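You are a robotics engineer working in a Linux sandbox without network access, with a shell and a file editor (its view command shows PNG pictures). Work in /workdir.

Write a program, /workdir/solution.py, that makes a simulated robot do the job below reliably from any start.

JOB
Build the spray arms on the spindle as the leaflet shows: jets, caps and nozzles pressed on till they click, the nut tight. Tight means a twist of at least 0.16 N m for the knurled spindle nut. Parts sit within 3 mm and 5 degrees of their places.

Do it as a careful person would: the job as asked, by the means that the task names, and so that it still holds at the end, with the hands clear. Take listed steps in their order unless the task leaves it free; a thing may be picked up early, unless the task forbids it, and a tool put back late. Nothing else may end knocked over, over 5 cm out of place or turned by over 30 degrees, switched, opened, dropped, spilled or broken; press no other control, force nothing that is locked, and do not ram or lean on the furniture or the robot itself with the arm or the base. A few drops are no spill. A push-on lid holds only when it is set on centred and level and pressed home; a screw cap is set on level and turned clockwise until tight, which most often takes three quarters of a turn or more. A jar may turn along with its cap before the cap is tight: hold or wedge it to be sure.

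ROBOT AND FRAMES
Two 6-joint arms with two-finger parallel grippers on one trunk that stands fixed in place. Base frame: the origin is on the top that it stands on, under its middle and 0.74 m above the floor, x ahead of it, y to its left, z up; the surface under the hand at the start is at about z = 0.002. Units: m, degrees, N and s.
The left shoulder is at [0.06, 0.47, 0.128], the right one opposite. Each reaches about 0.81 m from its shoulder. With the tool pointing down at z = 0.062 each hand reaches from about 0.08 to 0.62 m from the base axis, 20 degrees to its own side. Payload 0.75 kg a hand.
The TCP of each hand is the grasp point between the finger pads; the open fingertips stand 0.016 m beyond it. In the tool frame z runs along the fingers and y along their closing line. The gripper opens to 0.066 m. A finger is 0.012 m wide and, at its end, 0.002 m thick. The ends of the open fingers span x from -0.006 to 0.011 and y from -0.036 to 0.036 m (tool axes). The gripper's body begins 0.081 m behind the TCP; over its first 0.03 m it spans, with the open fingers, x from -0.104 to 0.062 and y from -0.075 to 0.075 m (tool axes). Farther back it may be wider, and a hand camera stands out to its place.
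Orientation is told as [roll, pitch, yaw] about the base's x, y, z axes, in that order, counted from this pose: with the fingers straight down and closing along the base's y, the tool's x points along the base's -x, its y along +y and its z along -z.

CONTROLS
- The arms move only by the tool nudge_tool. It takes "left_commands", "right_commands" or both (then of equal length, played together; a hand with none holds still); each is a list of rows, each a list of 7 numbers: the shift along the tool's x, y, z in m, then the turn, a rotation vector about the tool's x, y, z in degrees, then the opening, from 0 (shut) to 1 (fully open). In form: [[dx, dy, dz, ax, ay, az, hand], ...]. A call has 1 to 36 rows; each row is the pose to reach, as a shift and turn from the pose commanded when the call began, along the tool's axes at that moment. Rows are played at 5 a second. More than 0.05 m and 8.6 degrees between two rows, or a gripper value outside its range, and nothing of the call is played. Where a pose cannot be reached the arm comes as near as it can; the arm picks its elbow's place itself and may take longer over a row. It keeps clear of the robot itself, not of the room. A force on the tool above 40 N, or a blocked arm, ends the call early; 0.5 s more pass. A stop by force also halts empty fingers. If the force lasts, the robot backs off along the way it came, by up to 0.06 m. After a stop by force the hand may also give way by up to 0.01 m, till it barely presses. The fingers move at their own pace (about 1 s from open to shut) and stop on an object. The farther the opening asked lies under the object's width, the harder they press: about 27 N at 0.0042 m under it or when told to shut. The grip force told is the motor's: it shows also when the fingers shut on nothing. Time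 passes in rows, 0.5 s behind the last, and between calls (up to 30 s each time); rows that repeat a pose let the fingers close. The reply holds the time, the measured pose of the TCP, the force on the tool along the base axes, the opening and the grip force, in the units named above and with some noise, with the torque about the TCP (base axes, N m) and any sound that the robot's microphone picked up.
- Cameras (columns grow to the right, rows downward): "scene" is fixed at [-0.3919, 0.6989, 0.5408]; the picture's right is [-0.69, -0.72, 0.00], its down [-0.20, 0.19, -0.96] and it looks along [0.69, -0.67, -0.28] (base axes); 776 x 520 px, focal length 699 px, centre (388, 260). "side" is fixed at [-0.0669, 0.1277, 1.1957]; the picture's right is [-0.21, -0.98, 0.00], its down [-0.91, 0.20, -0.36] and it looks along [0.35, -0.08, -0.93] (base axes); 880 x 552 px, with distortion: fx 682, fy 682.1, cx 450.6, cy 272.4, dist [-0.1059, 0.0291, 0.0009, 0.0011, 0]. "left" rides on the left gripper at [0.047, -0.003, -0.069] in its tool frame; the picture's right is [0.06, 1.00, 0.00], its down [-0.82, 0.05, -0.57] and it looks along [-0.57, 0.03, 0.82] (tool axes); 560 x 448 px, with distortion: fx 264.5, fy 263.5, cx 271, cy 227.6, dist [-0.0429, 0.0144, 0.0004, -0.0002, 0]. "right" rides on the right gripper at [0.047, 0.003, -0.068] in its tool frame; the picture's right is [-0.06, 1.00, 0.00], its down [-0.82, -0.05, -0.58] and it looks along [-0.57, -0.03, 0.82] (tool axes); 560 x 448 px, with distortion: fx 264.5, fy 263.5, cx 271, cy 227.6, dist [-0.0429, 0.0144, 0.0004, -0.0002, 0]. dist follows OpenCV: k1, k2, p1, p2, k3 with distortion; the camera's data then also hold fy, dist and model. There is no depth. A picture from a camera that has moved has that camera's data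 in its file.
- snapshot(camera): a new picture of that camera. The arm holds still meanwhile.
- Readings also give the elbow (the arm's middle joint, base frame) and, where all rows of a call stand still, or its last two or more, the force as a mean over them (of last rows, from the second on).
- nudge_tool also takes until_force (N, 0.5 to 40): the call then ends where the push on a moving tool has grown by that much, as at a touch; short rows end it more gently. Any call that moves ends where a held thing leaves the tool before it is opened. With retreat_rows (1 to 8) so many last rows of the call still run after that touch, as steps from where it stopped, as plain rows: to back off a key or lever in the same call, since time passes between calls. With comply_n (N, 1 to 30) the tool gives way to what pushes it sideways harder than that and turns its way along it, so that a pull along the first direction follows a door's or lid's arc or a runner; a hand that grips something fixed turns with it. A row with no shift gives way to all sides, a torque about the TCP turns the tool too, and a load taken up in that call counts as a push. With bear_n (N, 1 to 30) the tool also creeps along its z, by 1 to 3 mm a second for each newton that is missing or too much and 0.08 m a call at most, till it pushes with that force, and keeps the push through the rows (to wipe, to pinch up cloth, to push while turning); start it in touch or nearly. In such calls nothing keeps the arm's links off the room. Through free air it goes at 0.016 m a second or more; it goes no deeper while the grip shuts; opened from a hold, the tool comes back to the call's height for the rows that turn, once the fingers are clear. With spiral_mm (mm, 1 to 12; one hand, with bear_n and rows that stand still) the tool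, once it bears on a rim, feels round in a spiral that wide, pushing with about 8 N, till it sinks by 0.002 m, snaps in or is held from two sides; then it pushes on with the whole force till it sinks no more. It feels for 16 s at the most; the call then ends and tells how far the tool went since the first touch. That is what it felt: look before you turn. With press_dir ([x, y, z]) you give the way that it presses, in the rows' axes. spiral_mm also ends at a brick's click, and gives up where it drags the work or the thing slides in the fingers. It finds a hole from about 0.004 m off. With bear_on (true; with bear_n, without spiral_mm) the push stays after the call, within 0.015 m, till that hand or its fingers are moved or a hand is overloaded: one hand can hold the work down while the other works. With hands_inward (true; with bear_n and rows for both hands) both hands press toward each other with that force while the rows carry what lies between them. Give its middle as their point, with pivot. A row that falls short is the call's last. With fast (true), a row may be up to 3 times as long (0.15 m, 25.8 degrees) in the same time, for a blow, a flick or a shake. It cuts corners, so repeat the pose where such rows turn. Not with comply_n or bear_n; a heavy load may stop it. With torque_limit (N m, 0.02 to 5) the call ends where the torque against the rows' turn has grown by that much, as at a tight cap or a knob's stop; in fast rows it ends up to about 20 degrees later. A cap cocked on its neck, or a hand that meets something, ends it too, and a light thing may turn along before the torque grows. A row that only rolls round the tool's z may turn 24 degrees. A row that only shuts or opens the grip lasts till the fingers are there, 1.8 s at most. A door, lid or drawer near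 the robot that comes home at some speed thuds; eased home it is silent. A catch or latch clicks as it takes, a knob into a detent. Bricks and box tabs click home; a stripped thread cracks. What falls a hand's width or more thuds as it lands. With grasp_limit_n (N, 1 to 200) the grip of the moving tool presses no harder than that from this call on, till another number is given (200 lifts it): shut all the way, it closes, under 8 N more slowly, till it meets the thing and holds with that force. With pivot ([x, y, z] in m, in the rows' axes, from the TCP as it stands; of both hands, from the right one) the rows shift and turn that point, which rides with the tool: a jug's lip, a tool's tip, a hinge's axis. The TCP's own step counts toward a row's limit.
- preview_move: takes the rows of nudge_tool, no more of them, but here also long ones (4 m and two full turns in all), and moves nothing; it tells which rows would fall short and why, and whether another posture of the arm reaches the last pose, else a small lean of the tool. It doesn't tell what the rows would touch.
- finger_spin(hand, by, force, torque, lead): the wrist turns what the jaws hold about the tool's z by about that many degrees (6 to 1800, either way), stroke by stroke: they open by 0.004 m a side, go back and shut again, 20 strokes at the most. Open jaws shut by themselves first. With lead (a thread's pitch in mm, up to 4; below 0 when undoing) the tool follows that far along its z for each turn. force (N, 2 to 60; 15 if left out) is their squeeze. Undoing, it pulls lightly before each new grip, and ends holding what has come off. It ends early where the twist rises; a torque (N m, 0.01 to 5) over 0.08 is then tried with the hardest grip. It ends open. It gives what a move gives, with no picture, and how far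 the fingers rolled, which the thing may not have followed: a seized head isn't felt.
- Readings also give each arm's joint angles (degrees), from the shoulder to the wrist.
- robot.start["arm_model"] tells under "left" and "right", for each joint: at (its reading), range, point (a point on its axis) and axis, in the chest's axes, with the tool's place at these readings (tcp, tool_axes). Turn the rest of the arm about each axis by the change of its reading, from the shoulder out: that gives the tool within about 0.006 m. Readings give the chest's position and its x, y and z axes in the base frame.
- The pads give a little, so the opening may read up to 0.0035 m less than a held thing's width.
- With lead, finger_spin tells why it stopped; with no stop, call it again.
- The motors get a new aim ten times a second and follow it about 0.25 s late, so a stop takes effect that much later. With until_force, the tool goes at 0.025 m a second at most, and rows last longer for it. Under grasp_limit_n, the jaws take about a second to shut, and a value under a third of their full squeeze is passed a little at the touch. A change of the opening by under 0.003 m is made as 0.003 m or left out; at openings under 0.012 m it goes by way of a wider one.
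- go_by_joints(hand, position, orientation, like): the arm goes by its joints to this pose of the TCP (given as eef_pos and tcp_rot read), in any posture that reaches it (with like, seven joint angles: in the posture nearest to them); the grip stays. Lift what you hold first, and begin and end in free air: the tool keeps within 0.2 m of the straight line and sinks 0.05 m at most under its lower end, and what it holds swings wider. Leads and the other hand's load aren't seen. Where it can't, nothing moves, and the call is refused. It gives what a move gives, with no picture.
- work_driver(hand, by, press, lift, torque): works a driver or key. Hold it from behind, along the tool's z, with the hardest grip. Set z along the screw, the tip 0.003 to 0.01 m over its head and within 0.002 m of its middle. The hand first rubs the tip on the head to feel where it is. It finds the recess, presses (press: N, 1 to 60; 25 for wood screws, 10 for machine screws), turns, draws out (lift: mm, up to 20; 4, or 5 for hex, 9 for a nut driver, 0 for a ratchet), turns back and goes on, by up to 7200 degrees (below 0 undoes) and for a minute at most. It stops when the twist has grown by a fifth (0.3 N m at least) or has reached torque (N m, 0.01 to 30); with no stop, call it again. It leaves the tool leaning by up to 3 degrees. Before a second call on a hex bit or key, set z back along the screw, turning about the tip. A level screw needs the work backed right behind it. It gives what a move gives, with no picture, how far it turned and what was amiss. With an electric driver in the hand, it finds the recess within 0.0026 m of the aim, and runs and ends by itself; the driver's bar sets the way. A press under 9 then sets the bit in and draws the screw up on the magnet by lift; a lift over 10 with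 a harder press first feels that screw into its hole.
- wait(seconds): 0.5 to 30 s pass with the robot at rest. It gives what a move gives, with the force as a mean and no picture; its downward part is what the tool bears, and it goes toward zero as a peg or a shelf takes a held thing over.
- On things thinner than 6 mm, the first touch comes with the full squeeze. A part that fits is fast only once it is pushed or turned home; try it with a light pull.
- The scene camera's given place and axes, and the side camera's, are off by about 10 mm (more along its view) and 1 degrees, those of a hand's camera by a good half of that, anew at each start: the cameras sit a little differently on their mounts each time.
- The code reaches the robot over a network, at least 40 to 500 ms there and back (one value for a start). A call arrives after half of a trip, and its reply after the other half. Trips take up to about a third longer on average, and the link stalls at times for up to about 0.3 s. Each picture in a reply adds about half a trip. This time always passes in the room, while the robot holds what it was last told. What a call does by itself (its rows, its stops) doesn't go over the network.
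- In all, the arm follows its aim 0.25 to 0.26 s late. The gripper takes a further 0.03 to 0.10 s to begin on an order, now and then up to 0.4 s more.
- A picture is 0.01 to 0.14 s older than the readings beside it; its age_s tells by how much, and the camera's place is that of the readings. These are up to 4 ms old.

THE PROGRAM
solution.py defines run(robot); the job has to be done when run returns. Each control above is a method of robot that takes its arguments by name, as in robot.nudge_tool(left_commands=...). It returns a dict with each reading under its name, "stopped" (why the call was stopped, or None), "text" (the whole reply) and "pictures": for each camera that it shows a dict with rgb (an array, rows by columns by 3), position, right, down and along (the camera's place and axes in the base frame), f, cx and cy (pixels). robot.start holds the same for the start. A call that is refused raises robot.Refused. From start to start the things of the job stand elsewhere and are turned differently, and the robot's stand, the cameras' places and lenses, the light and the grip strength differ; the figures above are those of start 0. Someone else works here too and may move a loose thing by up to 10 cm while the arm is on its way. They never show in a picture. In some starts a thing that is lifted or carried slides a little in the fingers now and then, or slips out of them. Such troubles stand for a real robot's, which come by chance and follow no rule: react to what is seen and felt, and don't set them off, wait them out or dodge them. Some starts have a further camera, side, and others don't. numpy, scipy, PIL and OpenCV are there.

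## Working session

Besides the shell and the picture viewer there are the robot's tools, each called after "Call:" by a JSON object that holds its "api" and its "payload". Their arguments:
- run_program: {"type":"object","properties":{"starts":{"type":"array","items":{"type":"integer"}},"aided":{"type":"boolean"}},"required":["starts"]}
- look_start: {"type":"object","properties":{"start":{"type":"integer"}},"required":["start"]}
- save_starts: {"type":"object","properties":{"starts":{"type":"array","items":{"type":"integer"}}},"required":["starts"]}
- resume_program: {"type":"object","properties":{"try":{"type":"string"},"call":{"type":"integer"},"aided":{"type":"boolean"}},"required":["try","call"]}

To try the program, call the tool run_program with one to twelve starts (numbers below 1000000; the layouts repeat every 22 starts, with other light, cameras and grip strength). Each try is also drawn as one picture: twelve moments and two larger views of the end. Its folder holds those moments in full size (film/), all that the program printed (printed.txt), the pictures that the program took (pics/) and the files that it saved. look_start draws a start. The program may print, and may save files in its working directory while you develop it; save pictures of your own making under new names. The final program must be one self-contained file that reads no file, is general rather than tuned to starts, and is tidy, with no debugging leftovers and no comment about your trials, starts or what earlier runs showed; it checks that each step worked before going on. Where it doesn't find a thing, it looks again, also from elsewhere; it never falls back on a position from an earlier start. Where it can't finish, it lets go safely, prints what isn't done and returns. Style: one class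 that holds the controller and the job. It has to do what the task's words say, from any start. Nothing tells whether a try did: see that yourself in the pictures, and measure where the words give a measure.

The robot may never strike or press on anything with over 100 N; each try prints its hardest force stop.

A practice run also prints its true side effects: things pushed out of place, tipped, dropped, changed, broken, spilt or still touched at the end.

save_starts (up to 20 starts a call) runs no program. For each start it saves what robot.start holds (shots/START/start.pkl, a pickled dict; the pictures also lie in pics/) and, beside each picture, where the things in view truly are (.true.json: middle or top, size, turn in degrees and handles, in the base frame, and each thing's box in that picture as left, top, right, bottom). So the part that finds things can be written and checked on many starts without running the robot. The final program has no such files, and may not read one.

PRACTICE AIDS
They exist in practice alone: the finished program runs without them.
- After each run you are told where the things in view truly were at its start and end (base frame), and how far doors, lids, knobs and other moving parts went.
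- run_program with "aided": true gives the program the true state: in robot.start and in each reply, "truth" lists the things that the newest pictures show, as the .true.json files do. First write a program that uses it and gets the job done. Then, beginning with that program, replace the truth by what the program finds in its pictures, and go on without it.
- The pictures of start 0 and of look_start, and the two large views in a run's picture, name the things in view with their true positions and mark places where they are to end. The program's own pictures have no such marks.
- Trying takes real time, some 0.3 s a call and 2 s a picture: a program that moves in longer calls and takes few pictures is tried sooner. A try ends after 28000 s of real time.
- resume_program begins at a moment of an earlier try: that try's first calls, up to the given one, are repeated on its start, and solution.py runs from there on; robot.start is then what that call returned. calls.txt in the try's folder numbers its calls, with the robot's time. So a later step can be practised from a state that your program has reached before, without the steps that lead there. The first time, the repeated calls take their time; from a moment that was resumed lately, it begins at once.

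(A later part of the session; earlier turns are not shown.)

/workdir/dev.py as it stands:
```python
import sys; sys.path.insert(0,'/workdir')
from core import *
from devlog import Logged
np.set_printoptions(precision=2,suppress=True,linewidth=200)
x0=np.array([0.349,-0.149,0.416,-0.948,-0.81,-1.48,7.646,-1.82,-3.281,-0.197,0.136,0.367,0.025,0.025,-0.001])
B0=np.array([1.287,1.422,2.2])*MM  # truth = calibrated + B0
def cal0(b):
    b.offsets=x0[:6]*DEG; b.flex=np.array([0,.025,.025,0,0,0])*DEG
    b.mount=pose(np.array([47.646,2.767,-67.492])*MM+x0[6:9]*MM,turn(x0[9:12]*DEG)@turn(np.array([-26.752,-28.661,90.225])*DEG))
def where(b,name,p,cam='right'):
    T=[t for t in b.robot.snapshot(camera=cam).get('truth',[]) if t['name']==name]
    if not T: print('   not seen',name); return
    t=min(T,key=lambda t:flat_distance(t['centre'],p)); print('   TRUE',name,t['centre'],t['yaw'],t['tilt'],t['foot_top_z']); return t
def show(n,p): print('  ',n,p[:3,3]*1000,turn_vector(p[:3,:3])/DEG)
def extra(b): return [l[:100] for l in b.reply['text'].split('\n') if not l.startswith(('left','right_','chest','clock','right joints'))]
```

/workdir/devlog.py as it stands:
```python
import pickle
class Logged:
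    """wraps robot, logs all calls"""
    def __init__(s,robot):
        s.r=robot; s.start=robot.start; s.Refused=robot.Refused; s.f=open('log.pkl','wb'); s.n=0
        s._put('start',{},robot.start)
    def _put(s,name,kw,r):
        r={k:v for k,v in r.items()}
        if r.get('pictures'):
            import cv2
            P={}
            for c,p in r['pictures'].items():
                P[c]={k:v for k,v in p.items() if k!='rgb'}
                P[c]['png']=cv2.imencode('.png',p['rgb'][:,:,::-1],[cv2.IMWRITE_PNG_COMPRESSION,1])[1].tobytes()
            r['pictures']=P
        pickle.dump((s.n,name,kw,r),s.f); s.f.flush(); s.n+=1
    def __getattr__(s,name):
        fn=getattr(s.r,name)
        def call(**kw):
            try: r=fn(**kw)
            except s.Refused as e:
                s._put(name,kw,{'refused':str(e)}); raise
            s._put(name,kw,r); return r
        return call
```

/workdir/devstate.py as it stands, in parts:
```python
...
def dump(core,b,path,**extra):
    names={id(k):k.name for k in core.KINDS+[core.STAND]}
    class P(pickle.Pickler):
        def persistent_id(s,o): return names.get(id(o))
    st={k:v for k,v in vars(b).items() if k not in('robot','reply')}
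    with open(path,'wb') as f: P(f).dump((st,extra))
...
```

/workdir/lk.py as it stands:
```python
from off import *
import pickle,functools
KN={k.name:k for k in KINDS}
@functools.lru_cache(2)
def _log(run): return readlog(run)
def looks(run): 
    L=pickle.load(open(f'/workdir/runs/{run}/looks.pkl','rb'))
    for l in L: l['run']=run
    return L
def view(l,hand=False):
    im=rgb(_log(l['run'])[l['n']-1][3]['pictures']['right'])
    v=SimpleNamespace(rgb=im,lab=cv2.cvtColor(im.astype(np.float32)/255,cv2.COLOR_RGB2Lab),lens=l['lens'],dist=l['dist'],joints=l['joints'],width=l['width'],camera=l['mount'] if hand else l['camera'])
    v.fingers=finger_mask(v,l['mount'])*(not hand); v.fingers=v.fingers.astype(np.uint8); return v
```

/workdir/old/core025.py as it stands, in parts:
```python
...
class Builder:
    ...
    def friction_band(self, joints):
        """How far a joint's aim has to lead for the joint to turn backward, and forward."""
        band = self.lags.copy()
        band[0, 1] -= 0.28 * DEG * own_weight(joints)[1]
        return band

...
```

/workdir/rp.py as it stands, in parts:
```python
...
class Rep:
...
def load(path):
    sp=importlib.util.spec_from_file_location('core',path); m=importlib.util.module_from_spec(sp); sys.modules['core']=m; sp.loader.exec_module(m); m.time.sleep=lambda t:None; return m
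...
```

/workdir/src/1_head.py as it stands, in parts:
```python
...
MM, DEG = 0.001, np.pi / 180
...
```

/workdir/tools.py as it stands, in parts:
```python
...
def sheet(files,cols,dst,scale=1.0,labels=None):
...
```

```bash
cd /workdir; awk '$1>=800 && $1<=1000' runs/025_start8/debug.txt | cut -c1-140
```

```text
801   on spindle 0.88 [-0.73 -0.13 1.11] 1.42
801 pick rinse arm (486.9 -366.5 -0.4 yaw -1.9 tilt 0.1) 178.10 0.00 51.40
804   seen 0.76 (486.4 -367.2 -0.4 yaw -1.9 tilt 0.1)
806   seen 0.77 (486.4 -367.2 -0.4 yaw -1.9 tilt 0.1)
813   seen 0.74 (486.8 -367.0 0.1 yaw -2.2 tilt 0.7)
813   at grip [0.63 1.45 -0.37]
816   SHIFT 0.78 [-1.71 0.31 0.01] [-0.28 -0.33 -57.29]
816   held 0.78 [4.35 1.01 33.71] [-0.28 -0.33 -57.29] 35.60
818   held 0.69 [4.38 1.14 33.50] [0.23 -0.37 -57.29] 35.60
822   held 0.73 [4.40 1.10 33.50] [0.19 -0.26 -57.29] 35.60
829   down [-0.21 0.65 -0.60] [1.20 2.00 3.10]
830   down [-1.76 0.42 -1.99] [1.10 1.40 3.60]
831   down [-1.92 0.32 -1.53] [-1.70 0.10 4.90]
834   on spindle 0.79 [-0.16 -0.04 -0.11] 91.42
834 pick rinse nozzle (274.0 -120.6 0.2 yaw 0.1 tilt 0.2) 0.00 0.00 30.00
836   seen 0.96 (274.0 -120.8 0.4 yaw 0.1 tilt 0.4)
839   seen 0.92 (274.0 -121.1 0.5 yaw 0.1 tilt 0.3)
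841   seen 0.93 (273.6 -120.7 0.9 yaw 0.1 tilt 0.1)
841   at grip [-0.04 -1.02 -0.87]
844   held 1.00 [4.03 0.98 18.79] [-0.54 0.00 -57.29] 13.30
844 press rinse nozzle -100.00 0.02 (439.9 -218.6 144.5 yaw 1.4 tilt 179.5)
846   held 0.94 [3.95 0.97 18.89] [-0.47 0.02 -57.29] 13.30
846   track 0.83 1 (336.3 -219.6 112.4 yaw 91.3 tilt 0.2)
846   stub 1.00 [435.93 -217.48 136.27]
850   held 0.86 [4.07 0.95 18.56] [-0.29 -0.01 -57.30] 13.30
850   track 0.82 1 (336.3 -219.6 112.5 yaw 91.3 tilt 0.3)
850   stub 1.00 [435.90 -217.48 136.35]
854   held 0.86 [4.03 0.95 18.77] [-0.54 -0.06 -57.29] 13.30
854   track 0.81 1 (336.3 -219.6 112.6 yaw 91.3 tilt 0.2)
854   stub 1.00 [435.90 -217.48 136.33]
865   sink [0.92 0.14 7.52] -1.67 2.50
867   sink [0.05 -0.18 3.01] -1.91 -1.80
868   sink [0.35 -0.24 -0.27] -1.86 0.70
869   sink [0.89 -0.07 -2.45] -1.36 2.80
870   sink [0.85 -0.00 -4.25] 0.09 2.70
871   sink [0.85 0.04 -4.62] 0.21 4.10
872   sink [0.84 0.32 -4.72] 2.46 12.50
873   sink [0.97 0.42 -4.94] 5.18 12.20
874   bear 6 [436.98 -217.93 133.10] 12.70 0
875   bear 10 [437.14 -217.58 132.57] 16.70 0
876   bear 14 [437.23 -217.29 132.13] 19.60 0
877   bear 18 [437.18 -216.96 131.86] 20.20 0
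878   bear 22 [436.96 -216.50 131.59] 24.10 0
879   bear 26 [436.92 -216.15 131.31] 29.50 0
880   bear 30 [437.02 -215.54 130.70] 33.50 0
881   depth False -7.43
884   track 0.55 5 (335.7 -219.7 112.2 yaw 98.6 tilt 0.1)
889   sink [-0.42 0.38 5.82] -1.26 2.10
893   sink [0.03 0.51 4.12] 0.06 3.30
895   sink [0.19 0.36 2.15] -0.29 3.40
906   sink [0.38 0.21 0.04] 1.52 3.20
907   sink [-0.61 -0.17 -6.27] -2.15 -3.50
908   bear 6 [434.30 -204.20 133.58] 3.40 0
909   bear 10 [434.38 -204.51 133.29] 11.80 0
910   bear 14 [434.34 -204.56 133.15] 14.70 0
911   bear 18 [434.22 -204.34 133.15] 20.90 0
912   bear 22 [434.20 -204.22 133.06] 30.20 0
913 STOP stopped in row 3 (right hand): the force on the tool passed its limit at 40 N (the readings are from after the stop); the commanded
914   bear 26 [433.86 -204.60 133.88] -4.60 0
917 pick rinse nozzle (202.7 -504.1 -1.5 yaw -0.0 tilt 1.7) 0.00 0.00 30.00
919   seen 0.94 (203.0 -503.6 -1.4 yaw -0.0 tilt 0.6)
921   seen 0.95 (203.0 -503.4 -0.7 yaw -0.0 tilt 0.4)
924   seen 0.95 (203.1 -503.6 -0.5 yaw -0.0 tilt 0.3)
924   at grip [-0.78 -0.61 -0.25]
927   held 0.82 [2.93 1.05 19.44] [1.05 0.00 -57.29] 13.30
927 press rinse nozzle 100.00 0.15 (240.6 -235.6 145.1 yaw 8.6 tilt 179.0)
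929   held 0.90 [2.75 1.11 19.92] [0.75 -0.06 -57.29] 13.30
929   track 0.73 1 (336.0 -220.1 111.8 yaw 99.1 tilt 0.2)
929   stub 1.00 [237.20 -235.84 135.27]
931   held 0.88 [2.91 1.11 19.67] [0.64 -0.10 -57.29] 13.30
931   track 0.66 1 (336.7 -220.1 111.6 yaw 99.0 tilt 0.6)
931   stub 1.00 [237.61 -235.87 134.31]
933   held 0.82 [2.95 1.07 19.47] [0.94 0.01 -57.29] 13.30
933   track 0.63 1 (336.7 -220.2 111.5 yaw 99.0 tilt 0.4)
933   stub 1.00 [237.55 -235.86 134.49]
941   sink [0.06 0.39 1.43] -2.10 -0.50
942   sink [0.24 0.44 -1.05] -1.11 0.40
943   sink [0.17 1.47 -2.11] -0.08 3.80
944   sink [0.06 1.66 -2.21] 2.30 8.50
945   sink [0.01 1.92 -3.48] 3.51 9.70
946   sink [-0.09 2.25 -3.90] 4.11 11.10
947   bear 6 [236.77 -234.41 132.95] 9.00 0
948   bear 10 [236.67 -234.07 132.87] 13.30 0
949   bear 14 [236.63 -233.38 131.13] 16.50 0
950   bear 18 [236.51 -232.83 130.95] 20.20 0
951   bear 22 [236.33 -232.15 128.78] 23.00 0
952   bear 26 [236.01 -231.96 125.44] 23.20 0
953   bear 30 [235.68 -230.93 124.98] 30.00 0
954   depth False -12.07
957   track 0.55 2 (335.8 -220.1 112.2 yaw 94.2 tilt 0.3)
965   sink [-0.07 -0.10 7.22] -0.53 1.10
967   sink [-0.88 -0.07 5.04] -0.42 0.00
974   sink [-0.37 0.30 2.28] -2.31 -3.40
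978   sink [0.11 1.28 1.25] -1.25 1.30
979   sink [0.08 1.49 1.17] 1.29 8.20
980   sink [-0.29 2.34 0.41] 2.34 10.40
981   sink [-0.30 2.49 0.20] 4.39 13.80
982   bear 6 [235.05 -223.74 145.04] 9.60 0
983   bear 10 [234.28 -223.20 144.61] 13.70 0
984   bear 14 [234.38 -222.33 144.45] 17.80 0
985   bear 18 [234.03 -221.21 144.25] 19.70 0
986   bear 22 [233.72 -220.11 143.70] 26.00 0
987   bear 26 [233.90 -219.16 143.54] 32.00 0
988   bear 30 [233.99 -218.52 143.42] 38.50 0
990 pick rinse nozzle (438.8 -425.9 0.1 yaw -0.0 tilt 0.6) 0.00 0.00 30.00
992   seen 0.99 (439.3 -425.8 0.4 yaw -0.0 tilt 0.2)
994   seen 0.95 (439.1 -425.7 0.3 yaw -0.0 tilt 0.3)
996   seen 0.94 (439.2 -425.6 0.8 yaw -0.0 tilt 0.2)
996   at grip [-0.07 0.39 -1.80]
999   held 0.88 [3.91 1.05 17.56] [0.98 0.05 -57.29] 13.30
999 press rinse nozzle -55.00 0.07 (395.2 -216.8 143.2 yaw 4.2 tilt 179.0)
```

```bash
cd /workdir; awk '$1>=740 && $1<=1000' runs/025_start2/debug.txt | grep -v "seen\|held\|track\|at grip" | cut -c1-120; awk '$1>=1000' runs/025_start8/debug.txt | grep -v "seen\|held\|at grip" | cut -c1-110 | head -120
```

```text
744 press rinse nozzle -100.00 0.00 (445.0 -230.0 143.3 yaw -0.1 tilt 179.4)
746   stub 0.75 [441.86 -229.40 136.03]
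748   stub 0.70 [441.47 -229.38 136.26]
750   stub 0.70 [441.44 -229.38 136.30]
756   sink [-0.37 -0.10 10.11] 0.69 2.10
757   sink [-0.07 -0.00 8.51] 2.45 4.50
758   sink [0.24 0.27 2.25] -1.18 -2.00
762   sink [0.18 0.08 -0.71] -2.14 -2.60
763   sink [0.42 0.04 -2.40] -0.68 -1.40
764   sink [0.19 -0.11 -4.96] -0.99 -0.90
765   sink [0.33 0.39 -5.55] -0.29 1.40
766   sink [0.43 1.01 -5.85] 1.79 9.80
767   sink [0.66 1.04 -6.76] 3.65 8.40
768   bear 6 [441.40 -228.37 129.85] 10.20 0
769   bear 10 [441.44 -228.41 128.87] 16.60 0
770   bear 14 [440.95 -228.30 123.63] 12.90 1
771   depth True -13.28
773 pick rinse nozzle (423.5 -351.0 -0.2 yaw -0.1 tilt 0.4) 0.00 0.00 30.00
782 press rinse nozzle 100.00 0.00 (245.1 -229.6 144.6 yaw -0.2 tilt 179.6)
784   stub 0.70 [241.48 -223.52 135.66]
786   stub 1.00 [242.15 -232.71 135.93]
788   stub 1.00 [242.21 -232.74 135.78]
791   sink [-0.04 -0.23 5.52] 0.14 0.50
792   sink [0.10 0.17 3.03] 0.30 1.20
794   sink [0.04 -0.13 1.95] 0.34 0.10
795   sink [0.01 0.13 -1.42] -0.32 -0.30
796   sink [-0.15 0.56 -2.70] 0.56 2.90
797   sink [-0.38 0.76 -5.06] 0.58 1.90
798   sink [-0.25 1.52 -5.74] 1.46 5.20
799   sink [-0.48 1.77 -6.63] 3.12 8.20
800   bear 6 [241.77 -231.31 130.82] 6.00 0
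801   bear 10 [241.74 -231.21 130.63] 11.10 0
802   bear 14 [241.82 -231.04 130.14] 15.10 0
803   bear 18 [242.09 -231.27 129.15] 17.30 0
804   bear 22 [241.82 -231.05 125.22] 18.10 1
805   depth True -12.24
808 pick rinse nozzle (206.3 -541.1 -1.0 yaw -0.0 tilt 3.7) 0.00 0.00 30.00
822 press rinse nozzle -55.00 0.03 (399.7 -227.8 145.0 yaw 1.9 tilt 179.9)
824   stub 0.90 [396.47 -228.48 135.09]
826   stub 0.90 [396.57 -228.47 134.93]
828   stub 0.90 [396.58 -228.46 134.95]
829   sink [0.08 -0.37 0.07] -2.04 0.90
830   sink [0.67 -0.47 -2.23] 0.25 3.40
831   sink [0.31 -0.55 -3.41] 1.46 5.00
832   sink [0.41 -0.45 -3.71] 3.69 10.00
833   sink [0.54 -0.49 -5.10] 4.54 8.40
834   bear 6 [396.62 -229.37 132.24] 9.20 0
835   bear 10 [396.59 -229.60 131.45] 13.30 0
836   bear 14 [396.54 -229.71 127.19] 11.90 1
837   depth True -10.14
839 pick rinse nozzle (303.7 -515.8 -0.1 yaw -0.0 tilt 3.8) 0.00 0.00 30.00
848 press rinse nozzle 55.00 0.01 (289.8 -229.9 145.0 yaw 0.3 tilt 179.6)
850   stub 1.00 [286.35 -229.29 136.13]
853   stub 1.00 [286.42 -229.30 136.12]
859   stub 1.00 [286.07 -229.33 136.76]
862   sink [-0.10 0.12 3.75] 0.83 2.90
863   sink [0.10 0.18 0.38] 0.25 0.30
864   sink [0.60 -0.54 -2.00] 0.30 -0.70
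865   sink [0.47 -0.06 -4.17] -0.09 -1.00
866   sink [0.57 0.01 -4.67] 1.86 4.00
867   sink [0.74 0.48 -5.46] 3.08 8.50
868   sink [0.54 0.61 -6.63] 3.86 11.30
869   bear 6 [286.36 -228.89 132.30] 8.90 0
870   bear 10 [286.36 -228.89 132.30] 12.50 0
871   bear 14 [286.36 -228.99 132.10] 16.30 0
872   bear 18 [286.46 -229.02 131.31] 18.20 0
873   bear 22 [286.43 -229.15 129.62] 22.40 0
874   bear 26 [286.14 -229.45 126.95] 24.40 1
875   depth True -11.99
877 pick thrust washer (283.4 -364.3 0.8 yaw 0.0 tilt 1.0) 0.00 0.00 46.00
896   down [0.00 0.44 -0.71] [1.30 1.00 4.20]
897   down [1.22 0.14 -1.02] [0.00 0.40 4.40]
900   on spindle 0.93 [0.21 0.20 -0.77] 0.04
901 pick spindle nut (224.8 -373.6 1.6 yaw -0.0 tilt 0.7) 0.00 0.00 47.20
918   sink [-0.38 -0.28 5.54] -0.82 -0.50
919   sink [-0.17 -0.07 3.64] -0.25 2.80
920   sink [-0.16 -0.13 -1.46] -2.72 -4.40
921   sink [0.72 -0.52 -4.76] -1.88 1.00
922   sink [0.72 -0.52 -4.86] 1.53 4.70
923   sink [0.74 -0.57 -4.95] 3.00 7.40
924   sink [0.74 -0.57 -4.95] 5.50 11.20
929   nut 0.78 (341.3 -229.9 161.2 yaw 0.0 tilt 0.0)
932   stroke True 149.26 0.07
936   nut 0.78 (341.4 -229.9 160.2 yaw 0.0 tilt 0.0)
941   stroke True 149.49 0.04
945   nut 0.81 (341.4 -229.9 159.2 yaw 0.0 tilt 0.0)
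948   stroke True 149.31 0.04
952   nut 0.80 (341.4 -230.1 158.2 yaw 0.0 tilt 0.0)
955   stroke True 149.21 0.05
959   nut 0.82 (341.3 -230.0 157.2 yaw 0.0 tilt 0.0)
966   stroke True 149.46 0.09
970   nut 0.81 (341.3 -230.0 155.9 yaw 0.0 tilt 0.0)
974   stroke True 149.41 0.07
978   nut 0.81 (341.4 -230.0 155.1 yaw 0.0 tilt 0.0)
981   stroke False 88.48 -0.34
983   twist 89.30 2.16 0.32
984   twist 92.33 2.14 0.37
985   twist 95.37 2.10 0.33
986   twist 96.80 3.67 0.59
987   twist 98.58 4.89 0.75
992 align wash arm 1.56
994 align rinse arm -0.98
1001   track 0.52 2 (336.4 -219.9 112.2 yaw 89.7 tilt 0.3)
1001   stub 1.00 [391.32 -220.53 136.11]
1003   track 0.62 1 (336.6 -219.6 112.9 yaw 89.0 tilt 1.0)
1003   stub 1.00 [390.79 -220.56 137.57]
1007   track 0.59 1 (336.6 -219.6 112.8 yaw 89.0 tilt 0.9)
1007   stub 1.00 [390.86 -220.56 137.37]
1010   sink [-0.52 0.45 5.23] -1.88 -2.90
1012   sink [0.25 -0.36 0.78] -2.69 -0.80
1013   sink [-0.17 0.34 -1.73] -1.08 2.00
1014   sink [0.26 0.05 -3.26] -0.94 0.70
1015   sink [0.87 0.68 -3.23] 0.67 4.70
1016   sink [0.93 0.75 -3.43] 2.25 8.10
1017   sink [0.99 0.91 -3.74] 3.77 9.60
1018   sink [1.03 1.07 -4.72] 4.73 11.90
1019   bear 6 [391.75 -220.28 133.59] 10.40 0
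1020   bear 10 [391.85 -220.01 133.45] 17.50 0
1021   bear 14 [392.07 -219.94 130.40] 15.80 0
1022   bear 18 [392.11 -219.35 126.32] 17.60 0
1023   bear 22 [392.10 -218.97 126.18] 27.50 0
1024   bear 26 [391.98 -218.74 125.99] 29.50 0
1025   bear 30 [391.76 -218.18 125.82] 32.10 0
1026   depth False -12.56
1029   track 0.54 7 (335.9 -219.7 111.9 yaw 98.8 tilt 0.4)
1043   sink [-0.82 0.34 6.65] 0.56 1.80
1054   sink [0.07 1.21 8.62] 0.30 3.60
1056   sink [-0.13 0.30 6.57] -0.75 1.60
1065   sink [-0.44 0.08 8.20] 0.13 1.10
1076   sink [0.42 1.34 9.70] -3.19 -3.00
1087   sink [-0.58 0.43 10.73] -1.72 0.50
1089   sink [-1.06 0.07 9.12] -0.24 2.00
1100   sink [-0.63 1.20 14.45] -2.19 4.10
1111   sink [-0.96 1.02 23.38] -0.72 4.50
1121   sink [-2.15 -1.84 26.93] -2.23 0.20
1127   sink [-2.86 -1.70 27.88] -2.72 -2.90
1129   sink [-2.17 -1.52 25.75] -0.26 2.10
1134   sink [-2.15 -1.41 24.25] -3.24 -1.40
1145   sink [-1.43 -1.03 28.98] -2.28 0.20
1146   bear 6 [387.71 -209.79 165.92] -3.40 0
1147   bear 10 [386.28 -205.20 154.49] 1.10 0
1148   bear 14 [384.96 -199.20 139.25] 3.10 0
1149   bear 18 [382.13 -192.77 120.23] 3.60 0
1150   bear 22 [378.10 -185.02 97.57] 3.60 0
1151   bear 26 [373.24 -177.31 70.21] 4.00 0
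1152   bear 30 [371.74 -171.77 44.09] 9.90 0
1155 pick rinse nozzle (249.7 -358.8 0.2 yaw 0.0 tilt 0.2) 0.00 0.00 30.00
1166 press rinse nozzle 55.00 0.15 (286.7 -228.9 143.9 yaw 8.8 tilt 179.8)
1168   track 0.48 60 (336.5 -220.4 111.2 yaw 100.6 tilt 0.2)
1168   stub 1.00 [282.00 -230.31 135.05]
1170   track 0.40 60 (335.8 -220.0 111.8 yaw 23.2 tilt 0.2)
1170   stub 0.00 [314.05 -169.43 135.45]
1172   track 0.50 60 (336.0 -220.1 111.7 yaw 100.7 tilt 0.3)
1172   stub 0.90 [281.74 -230.19 135.56]
1176   sink [-1.04 -0.47 16.70] -0.08 2.20
1178   sink [-0.66 -0.79 13.30] -1.95 -2.60
1179   sink [-0.66 -0.58 10.07] -1.00 -2.10
1182   sink [-0.21 -0.36 6.61] -1.75 -2.30
1183   sink [0.30 0.24 5.39] 0.79 3.30
1186   sink [-0.52 1.37 2.48] -1.21 0.70
1197   sink [-0.39 0.77 4.62] -0.46 0.00
1202   sink [0.18 0.98 2.72] -0.14 1.20
1213   sink [-0.78 0.88 3.68] 0.06 -0.30
1221   sink [-0.45 0.43 5.49] 0.28 0.70
1226   sink [-0.76 0.09 4.31] 0.57 0.90
1228   sink [-0.60 0.44 0.27] -2.58 -2.90
1229   sink [-0.15 0.63 -2.37] -1.65 1.20
1230   sink [-0.48 0.68 -3.03] 1.06 6.00
1231   bear 6 [282.33 -228.68 132.71] 10.30 0
1232   bear 10 [281.97 -227.04 131.87] 14.70 0
1233   bear 14 [282.14 -225.38 131.27] 26.10 0
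1234   bear 18 [282.17 -223.03 130.92] 32.20 0
1235 STOP stopped in row 3 (right hand): the force on the tool passed its limit at 43 N (the readings are from
1236   bear 22 [282.47 -221.22 131.01] -1.70 0
1237   depth False -5.99
1240   track 0.53 6 (336.4 -219.8 112.4 yaw 91.6 tilt 0.3)
1244   sink [-0.55 -1.14 4.56] -0.89 -2.60
1252   sink [-0.03 -0.49 4.25] 0.78 1.10
1254   sink [-0.72 0.34 3.32] 0.73 0.40
1259   sink [0.06 0.32 2.68] 0.35 1.80
1261   sink [-0.30 0.37 2.10] 0.62 1.00
1271   sink [-0.17 -0.16 2.06] 1.63 3.50
1272   sink [-0.22 -0.00 0.59] 2.78 6.50
1273   sink [-0.15 0.06 0.09] 4.49 9.00
1274   bear 6 [281.49 -221.45 146.12] 9.20 0
1275   bear 10 [281.68 -222.07 145.32] 11.10 0
1276   bear 14 [281.66 -222.16 145.05] 17.90 0
1277   bear 18 [281.76 -222.11 144.87] 22.40 0
1278   bear 22 [281.84 -222.16 144.57] 24.60 0
1279   bear 26 [281.92 -222.12 144.48] 29.60 0
1280 STOP stopped in row 3 (right hand): the force on the tool passed its limit at 40 N (the readings are from
1281   bear 30 [282.98 -222.92 145.17] -0.20 0
1283 pick thrust washer (325.6 -438.6 0.6 yaw 0.0 tilt 1.3) 40.00 0.00 46.00
1298   down [0.90 0.52 0.14] [1.50 1.70 4.70]
1299   down [0.40 0.43 0.28] [1.70 1.50 5.10]
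1302   on spindle 0.88 [-0.00 -0.06 0.18] 1.42
1302 pick spindle nut (501.5 -525.7 0.5 yaw -0.0 tilt 0.6) 0.00 0.00 47.20
1325   sink [-0.10 -0.03 1.81] -0.13 -0.80
1326   sink [-0.28 0.05 -1.89] -1.76 -4.90
1327   sink [-0.09 -0.00 -2.51] 0.99 1.70
1328   sink [0.21 0.22 -4.65] 1.70 5.30
1329   sink [0.19 0.26 -4.67] 3.84 8.70
1330   sink [0.30 0.27 -4.67] 6.25 10.30
1335   nut 0.76 (335.9 -221.2 161.5 yaw 1.4 tilt 0.0)
1338   stroke True 149.55 -0.01
1342   nut 0.69 (336.0 -220.9 160.5 yaw 1.4 tilt 0.0)
1346   stroke True 149.53 0.03
1350   nut 0.72 (336.2 -220.9 159.6 yaw 1.4 tilt 0.0)
1353   stroke True 149.28 0.00
1357   nut 0.72 (336.3 -220.7 158.8 yaw 1.4 tilt 0.0)
1360   stroke True 149.35 0.07
1364   nut 0.78 (336.3 -220.9 157.5 yaw 1.4 tilt 0.0)
1367   stroke True 149.73 -0.02
1371   nut 0.86 (336.1 -220.8 156.6 yaw 1.4 tilt 0.0)
1375   stroke True 149.54 0.05
1379   nut 0.82 (336.0 -220.9 155.2 yaw 1.4 tilt 0.0)
1382   stroke False 86.01 -0.32
1384   twist 86.71 2.25 0.30
1385   twist 89.68 2.28 0.30
1386   twist 92.38 2.57 0.36
1387   twist 94.00 3.96 0.58
1388   twist 96.68 4.28 0.68
```

```bash
cd /workdir; python - <<'E'
from dev import *
import core,devstate,glob
class R: start={}
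for f in sorted(glob.glob('runs/025_start8/states/*'))+sorted(glob.glob('runs/025_start15/states/*')):
    b,e=devstate.load(core,R,f); print(f[-11:],b.lags[0]/DEG,b.lags[1]/DEG)
E
sed -n 1,59p src/2_arm.py; sed -n 30,65p src/1_head.py
```

```text
es/00_2.pkl [-0.14 -0.12 -0.94 -0.24 -0.26 -0.2 ] [ 0.1  -0.14 -0.08  0.22  0.25  0.18]
s/01_54.pkl [-0.12 -0.17 -0.94 -0.24 -0.24 -0.22] [ 0.12 -0.22  0.03  0.21  0.24  0.18]
s/02_69.pkl [-0.12 -0.09 -0.99 -0.24 -0.37 -0.22] [ 0.12 -0.21  0.02  0.21  0.22  0.18]
s/03_95.pkl [-0.08 -0.13 -0.94 -0.24 -0.3  -0.17] [ 0.12 -0.2   0.05  0.21  0.15  0.18]
/04_121.pkl [-0.08 -0.18 -1.01 -0.24 -0.26 -0.19] [ 0.12 -0.22  0.07  0.21  0.16  0.18]
/05_192.pkl [-0.08 -0.16 -1.02 -0.24 -0.21 -0.19] [ 0.12 -0.21  0.03  0.21  0.21  0.18]
/06_244.pkl [-0.08 -0.15 -0.88 -0.27 -0.18 -0.17] [ 0.12 -0.23 -0.04  0.23  0.12  0.16]
/07_278.pkl [-0.08 -0.13 -0.9  -0.27 -0.22 -0.17] [ 0.12 -0.16 -0.02  0.23  0.14  0.16]
/08_323.pkl [-0.08 -0.08 -0.97 -0.27 -0.25 -0.15] [ 0.12 -0.2   0.02  0.23  0.18  0.16]
/09_363.pkl [-0.08 -0.11 -0.96 -0.27 -0.25 -0.15] [ 0.12 -0.11 -0.03  0.23  0.2   0.16]
/10_426.pkl [-0.09 -0.1  -0.95 -0.27 -0.23 -0.18] [ 0.12 -0.09  0.01  0.24  0.21  0.17]
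/11_680.pkl [-0.09 -0.15 -0.88 -0.24 -0.26 -0.24] [ 0.09 -0.17  0.05  0.24  0.2   0.17]
/12_720.pkl [-0.09 -0.17 -0.86 -0.23 -0.3  -0.24] [ 0.09 -0.14  0.06  0.24  0.18  0.18]
/13_750.pkl [-0.08 -0.12 -0.9  -0.24 -0.2  -0.26] [ 0.09 -0.1  -0.11  0.23  0.19  0.16]
/14_800.pkl [-0.04 -0.14 -0.96 -0.25 -0.16 -0.27] [ 0.13  0.06 -0.09  0.23  0.2   0.25]
/15_833.pkl [-0.04 -0.15 -1.   -0.25 -0.3  -0.27] [ 0.13 -0.02 -0.07  0.2   0.22  0.25]
/16_915.pkl [-0.05 -0.16 -1.11 -0.24 -0.18 -0.3 ] [ 0.14 -0.07 -0.15  0.2   0.25  0.27]
/17_989.pkl [-0.05 -0.18 -1.06 -0.24 -0.21 -0.3 ] [ 0.14 -0.03 -0.02  0.2   0.28  0.26]
18_1153.pkl [-0.05 -0.13 -1.08 -0.25 -0.15 -0.3 ] [ 0.14 -0.04 -0.15  0.2   0.26  0.23]
19_1282.pkl [-0.08 -0.14 -0.98 -0.25 -0.18 -0.3 ] [ 0.13 -0.12  0.03  0.21  0.25  0.22]
20_1301.pkl [-0.08 -0.12 -0.97 -0.25 -0.4  -0.3 ] [ 0.12 -0.14  0.25  0.21  0.21  0.22]
21_1390.pkl [-0.08 -0.11 -1.02 -0.25 -0.35 -0.28] [ 0.1  -0.18  0.14  0.2   0.19  0.17]
22_1392.pkl [-0.08 -0.11 -1.02 -0.25 -0.35 -0.28] [ 0.1  -0.18  0.14  0.2   0.19  0.17]
23_1405.pkl [-0.08 -0.1  -0.98 -0.25 -0.27 -0.3 ] [ 0.12 -0.19  0.06  0.2   0.19  0.2 ]
es/00_2.pkl [-0.14 -0.12 -0.94 -0.24 -0.26 -0.2 ] [ 0.1  -0.14 -0.08  0.22  0.25  0.18]
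s/01_54.pkl [-0.19 -0.16 -1.01 -0.23 -0.26 -0.29] [ 0.04 -0.17 -0.05  0.22  0.26  0.14]
s/02_90.pkl [-0.19 -0.19 -0.95 -0.23 -0.24 -0.29] [ 0.04 -0.15 -0.02  0.22  0.23  0.14]
/03_110.pkl [-0.19 -0.21 -0.96 -0.23 -0.23 -0.29] [ 0.05 -0.17  0.02  0.22  0.25  0.14]
/04_149.pkl [-0.2  -0.25 -1.04 -0.23 -0.28 -0.25] [ 0.05 -0.19  0.01  0.22  0.28  0.13]
/05_242.pkl [-0.2  -0.26 -0.95 -0.23 -0.18 -0.25] [ 0.05 -0.15 -0.11  0.22  0.22  0.13]
/06_301.pkl [-0.15 -0.25 -0.99 -0.25 -0.13 -0.19] [ 0.05 -0.18 -0.14  0.21  0.26  0.16]
/07_331.pkl [-0.15 -0.25 -0.98 -0.25 -0.25 -0.18] [ 0.05 -0.16 -0.04  0.21  0.24  0.16]
/08_364.pkl [-0.15 -0.25 -0.98 -0.25 -0.32 -0.18] [ 0.05 -0.16  0.06  0.21  0.24  0.16]
/09_580.pkl [-0.15 -0.2  -0.93 -0.2  -0.33 -0.2 ] [ 0.07 -0.13  0.1   0.2   0.23  0.18]
/10_614.pkl [-0.16 -0.16 -0.95 -0.2  -0.35 -0.2 ] [ 0.07 -0.13  0.11  0.2   0.22  0.16]
11_1212.pkl [-0.17 -0.19 -0.98 -0.22 -0.24 -0.29] [ 0.09 -0.14  0.04  0.22  0.24  0.15]


# ---------------------------------------------------------------- the right arm

SHOULDER = np.array([0.06, -0.47, 0.128])
ELBOW_SET, UPPER_ARM, FOREARM, HAND = 0.05955, 0.3, 0.3, 0.2
LINKS = np.array([SHOULDER, [0, 0, 0], [ELBOW_SET, 0, UPPER_ARM], [0, 0, 0], [0, 0, FOREARM], [0, 0, 0]])
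JOINT_AXES = np.array([[0, 0, 1], [0, 1, 0], [0, 1, 0], [0, 0, 1], [0, 1, 0], [0, 0, 1.0]])
JOINT_RANGE = np.array([[-170, -95, 24, -160, 12, -170], [170, 67, 174, 160, 122, 170]]) * DEG
STIFFNESS = np.array([150.0, 265.0, 227.0, 30.0, 37.0, 10.0])  # N m / rad
DOWNWARD = np.diag([-1.0, 1.0, -1.0])
TIPS = np.array([4, 0, 17]) * MM  # the point between the fingers' ends, in the tool frame
FULL_OPENING = 66 * MM


def chain(joints):
    """The tool's pose, and a point and the direction of each joint's axis."""
    rotation, position, points, axes = np.eye(3), np.zeros(3), [], []
    for link, axis, angle in zip(LINKS, JOINT_AXES, joints):
        position = position + rotation @ link
        points.append(position)
        axes.append(rotation @ axis)
        rotation = rotation @ turn(axis * angle)
    return pose(position + HAND * rotation[:, 2], rotation), np.array(points), np.array(axes)


def joint_angles(tool):
    """The joint angles that give a pose of the tool, elbow up; beyond the reach, those of the stretched arm."""
    x, y, z = tool[:3, 3] - HAND * tool[:3, 2] - SHOULDER
    upper, span, slope = np.hypot(ELBOW_SET, UPPER_ARM), np.linalg.norm([x, y, z]), np.arctan2(np.hypot(x, y), z)
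    at_shoulder = np.arccos(np.clip((upper ** 2 + span ** 2 - FOREARM ** 2) / (2 * upper * span), -1, 1))
    at_wrist = np.arccos(np.clip((FOREARM ** 2 + span ** 2 - upper ** 2) / (2 * FOREARM * span), -1, 1))
    waist, shoulder = np.arctan2(y, x), slope - at_shoulder - np.arctan2(ELBOW_SET, UPPER_ARM)
    wrist = (turn(waist * UP) @ turn([0, slope + at_wrist, 0])).T @ tool[:3, :3]
    return np.array([waist, shoulder, slope + at_wrist - shoulder, np.arctan2(wrist[1, 2], wrist[0, 2]),
                     np.arccos(np.clip(wrist[2, 2], -1, 1)), np.arctan2(wrist[2, 1], -wrist[2, 0])])


def own_weight(joints):
    """The torque (N m) that the arm's weight puts on each joint."""
    tool, points, axes = chain(joints)
    torque = np.zeros(6)
    for last, middle, mass in ((1, (points[1] + points[2]) / 2, 0.8), (2, (points[2] + points[4]) / 2, 0.75),
                               (5, points[4] + 0.08 * tool[:3, 2], 0.7)):
        arms = middle - points[:last + 1]
        torque[:last + 1] += 9.8 * mass * (axes[:last + 1, 1] * arms[:, 0] - axes[:last + 1, 0] * arms[:, 1])
    return torque


def point_slopes(joints, point):
    """How a point of the tool moves with each joint: 3 x 6."""
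    tool, points, axes = chain(joints)
    return np.cross(axes, carry(tool, point) - points).T


def hand_pose(tips, yaw=0.0, lean=0.0):
    """The tool with its fingers' ends at a point; lean tips the fingers away from the camera's side."""
    rotation = turn(yaw * UP) @ turn([0, -lean, 0]) @ DOWNWARD
    return pose(tips - rotation @ TIPS, rotation)
    return Rotation.from_matrix(rotation).as_rotvec()


def pose(position=(0, 0, 0), rotation=None):
    """4 x 4 pose."""
    result = np.eye(4)
    result[:3, 3] = position
    if rotation is not None:
        result[:3, :3] = rotation
    return result


def carry(frame, points):
    """Points given in a frame, told in that frame's parent."""
    return np.asarray(points) @ frame[:3, :3].T + frame[:3, 3]


def inverse(frame):
    return pose(-frame[:3, :3].T @ frame[:3, 3], frame[:3, :3].T)


def lifted(frame, height):
    return pose(height * UP) @ frame


def heading(frame):
    """Turn of a frame about the vertical, by its y axis."""
    return np.arctan2(-frame[0, 1], frame[1, 1])


def wrapped(angle, period=2 * np.pi):
    return (angle + period / 2) % period - period / 2


def flat_distance(a, b):
    return np.hypot(a[0] - b[0], a[1] - b[1])
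```

```bash
cd /workdir; cat > tmp/trace.py <<'E'
import sys; sys.path.insert(0,'/workdir')
import rp,io,numpy as np,pickle,contextlib
run,path=sys.argv[1:3]
m=rp.load(path); R=rp.Rep(run); m.ROBOT=R; m.LOG=io.StringIO(); out=[]
for name in('play','roll','relax'):
    def mk(name,f):
        def g(b,*a,**k):
            try: return f(b,*a,**k)
            finally: out.append(dict(n=R.n-1,fn=sys._getframe(1).f_code.co_name,what=name,aim=b.aim.copy(),joints=b.joints.copy(),band=b.friction_band(b.joints),tips=b.tips,force=b.reply['right_ft_force'],ja=b.reply['right_joint angles']))
        return g
    setattr(m.Builder,name,mk(name,getattr(m.Builder,name)))
try:
    with contextlib.redirect_stdout(io.StringIO()): m.run(R)
except rp.End: pass
pickle.dump(out,open(f'/workdir/runs/{run}/trace.pkl','wb'))
E
export OMP_NUM_THREADS=1 OPENBLAS_NUM_THREADS=1; python tmp/trace.py 025_start8 old/core025.py & python tmp/trace.py 025_start2 old/core025.py; wait
python - <<'E'
import pickle,numpy as np
np.set_printoptions(precision=2,suppress=True,linewidth=200,formatter={'float':lambda v:'%6.2f'%v})
D=np.pi/180
T=pickle.load(open('runs/025_start8/trace.pkl','rb'))
for t in T:
    if 868<=t['n']<=881 or 1100<=t['n']<=1112 or 1144<=t['n']<=1153: print(t['n'],t['fn'][:6].ljust(6),t['joints']/D,(t['aim']-t['joints'])/D,t['force'])
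E
```

```text
868 sink   [ 33.72  21.53  74.82  -4.74  85.36  32.82] [  0.11  -0.25  -0.49  -0.02   0.04  -0.03] [-2.4, -2.3, 2.8]
869 sink   [ 33.74  21.69  74.93  -4.77  85.24  32.86] [  0.09  -0.06  -0.61   0.01   0.16  -0.07] [-8.0, -5.4, 2.7]
870 sink   [ 33.75  21.99  74.55  -4.78  85.68  32.83] [  0.08  -0.05  -0.22   0.01  -0.28  -0.05] [-11.0, -7.7, 4.1]
871 sink   [ 33.78  22.02  74.52  -4.78  85.67  32.77] [  0.05   0.24  -0.19   0.01  -0.27   0.02] [3.4, 2.2, 12.5]
872 sink   [ 33.81  21.99  74.60  -4.84  85.54  32.81] [  0.02   0.58  -0.28   0.07  -0.14  -0.02] [-2.5, -1.0, 12.2]
873 bear   [ 33.77  21.95  74.67  -4.75  85.45  32.77] [  0.07   0.55  -0.27   0.08  -0.00   0.03] [-0.4, -0.5, 12.7]
874 bear   [ 33.71  22.13  74.51  -4.56  85.55  32.77] [  0.10   0.74   0.25   0.08  -0.27  -0.00] [-3.0, -1.4, 16.7]
875 bear   [ 33.62  22.17  74.52  -4.33  85.48  32.87] [  0.12   1.26   0.36   0.15  -0.17  -0.09] [-0.3, -0.2, 19.6]
876 bear   [ 33.46  22.27  74.42  -3.92  85.56  32.75] [  0.20   1.59   0.77   0.05  -0.40   0.13] [-5.6, -4.8, 20.2]
877 bear   [ 33.32  22.25  74.51  -3.48  85.44  32.66] [  0.18   2.11   0.86   0.06  -0.27   0.11] [-7.9, -5.6, 24.1]
878 bear   [ 33.01  22.29  74.51  -2.76  85.40  32.48] [  0.34   2.44   1.24  -0.20  -0.42   0.20] [-2.6, -4.1, 29.5]
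879 bear   [ 32.93  22.33  74.58  -2.45  85.22  32.36] [  0.12   2.84   1.46   0.14  -0.35   0.13] [-5.8, -4.2, 33.5]
880 bear   [ 32.91  22.27  74.27  -2.31  85.62  32.31] [  0.06  -0.21  -0.47  -0.19  -0.36   0.02] [-10.5, -7.1, 0.5]
881 set_fi [ 33.00  22.25  74.27  -2.51  85.52  32.13] [ -0.03  -0.19  -0.47   0.01  -0.25   0.21] [-1.2, -0.9, 6.4]
1100 trim   [ 42.70  17.19  77.58 -13.50  91.35  34.32] [  0.01  -0.52  -0.55  -0.26   0.09  -0.18] [-1.7, 0.6, 1.0]
1101 trim   [ 42.66  17.26  77.25 -13.72  91.79  34.00] [  0.08  -0.59  -0.31  -0.10  -0.22   0.14] [-3.1, -2.8, -0.6]
1102 trim   [ 42.78  17.23  77.17 -13.86  92.07  34.18] [ -0.08  -0.55  -0.56   0.04  -0.10  -0.04] [-4.7, -4.8, -0.9]
1103 trim   [ 42.88  17.31  76.68 -13.88  92.27  34.23] [ -0.06  -0.64  -0.15  -0.10  -0.30  -0.09] [-5.3, -5.2, -0.7]
1104 trim   [ 42.87  17.30  76.46 -13.97  92.90  34.09] [  0.05  -0.63  -0.42  -0.22  -0.16   0.06] [-9.5, -7.4, -4.6]
1105 trim   [ 42.89  17.31  76.16 -14.01  93.13  34.15] [  0.03  -0.64  -0.33  -0.16  -0.10  -0.00] [-6.2, -6.6, -2.0]
1106 trim   [ 42.93  17.30  75.92 -14.04  93.52  34.11] [ -0.00  -0.63  -0.40  -0.16  -0.10   0.04] [-3.0, -3.5, -1.5]
1107 trim   [ 42.96  17.33  75.86 -14.12  93.62  34.12] [  0.02  -0.65  -0.58  -0.17   0.13   0.03] [-0.3, -1.5, -1.2]
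1108 trim   [ 43.07  17.43  75.70 -14.36  93.86  34.20] [ -0.07  -0.76  -0.48   0.01  -0.04  -0.06] [-2.8, -2.9, -1.3]
1109 trim   [ 43.25  17.37  75.29 -14.44  94.40  34.15] [ -0.13  -0.70  -0.23  -0.14  -0.35  -0.01] [-3.0, -2.9, -0.4]
1110 sink   [ 43.24  17.67  75.35 -14.48  93.78  34.09] [ -0.12  -0.14  -0.29  -0.09   0.26   0.06] [0.7, 1.6, 4.5]
1111 trim   [ 43.47  17.78  75.16 -14.87  94.55  34.18] [ -0.19  -0.55  -0.45  -0.03  -0.07  -0.03] [-8.8, -8.5, -4.4]
1112 trim   [ 43.65  17.83  74.84 -15.26  94.98  34.18] [ -0.14  -0.60  -0.31  -0.11  -0.19  -0.03] [-5.5, -5.5, -2.6]
1144 sink   [ 44.88  21.48  69.75 -18.29 101.16  33.94] [ -0.01  -0.35  -0.09   0.02  -0.10   0.21] [-5.3, -4.3, 0.2]
1145 bear   [ 44.91  22.52  69.73 -17.59 101.12  33.96] [  0.02  -0.55  -0.24   0.01  -0.34  -0.00] [-8.5, -10.0, -3.4]
1146 bear   [ 45.01  23.93  69.74 -16.60 100.73  34.03] [ -0.05  -0.55  -0.02   0.17  -0.35  -0.02] [-1.5, -1.3, 1.1]
1147 bear   [ 45.06  25.71  69.83 -15.25  99.87  34.14] [ -0.00  -0.55   0.13   0.19  -0.29  -0.03] [-0.3, -0.6, 3.1]
1148 bear   [ 45.08  27.48  70.59 -13.49  98.25  34.23] [  0.02  -0.17  -0.32   0.06   0.01   0.02] [1.5, 2.2, 3.6]
1149 bear   [ 45.28  29.55  71.57 -11.61  96.11  34.51] [ -0.15  -0.09  -0.32   0.09   0.04  -0.13] [1.9, 1.0, 3.6]
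1150 bear   [ 45.44  32.08  72.72  -9.54  93.43  34.76] [ -0.11  -0.17  -0.30  -0.08   0.04  -0.09] [-0.7, -0.3, 4.0]
1151 bear   [ 45.41  34.50  73.73  -8.19  90.34  35.19] [  0.07   0.33   0.02   0.48  -0.14  -0.25] [2.7, 2.4, 9.9]
1152 bear   [ 45.42  34.60  73.67  -8.33  90.48  35.08] [  0.04  -0.32  -0.69   0.01   0.14   0.06] [-6.7, -7.0, 0.0]
1153 move   [ 45.39  33.19  70.85  -8.37  94.37  34.31] [  0.08  -2.10  -0.66  -0.00   0.21   0.20] [-0.1, -1.3, -6.5]
```

```bash
cd /workdir; python - <<'E'
from lk import *
L=looks('025_start8'); ims=[];lab=[]
for l in L:
    if l['n'] in (854,884,933,957,1007,1029,1172,1240):
        ims.append(view(l).rgb[:,:,::-1]); lab.append('%d %s'%(l['n'],l['fn']))
sheet(ims,4,'tmp/o.png',0.85,lab)
E
```

```text
(no output)
```

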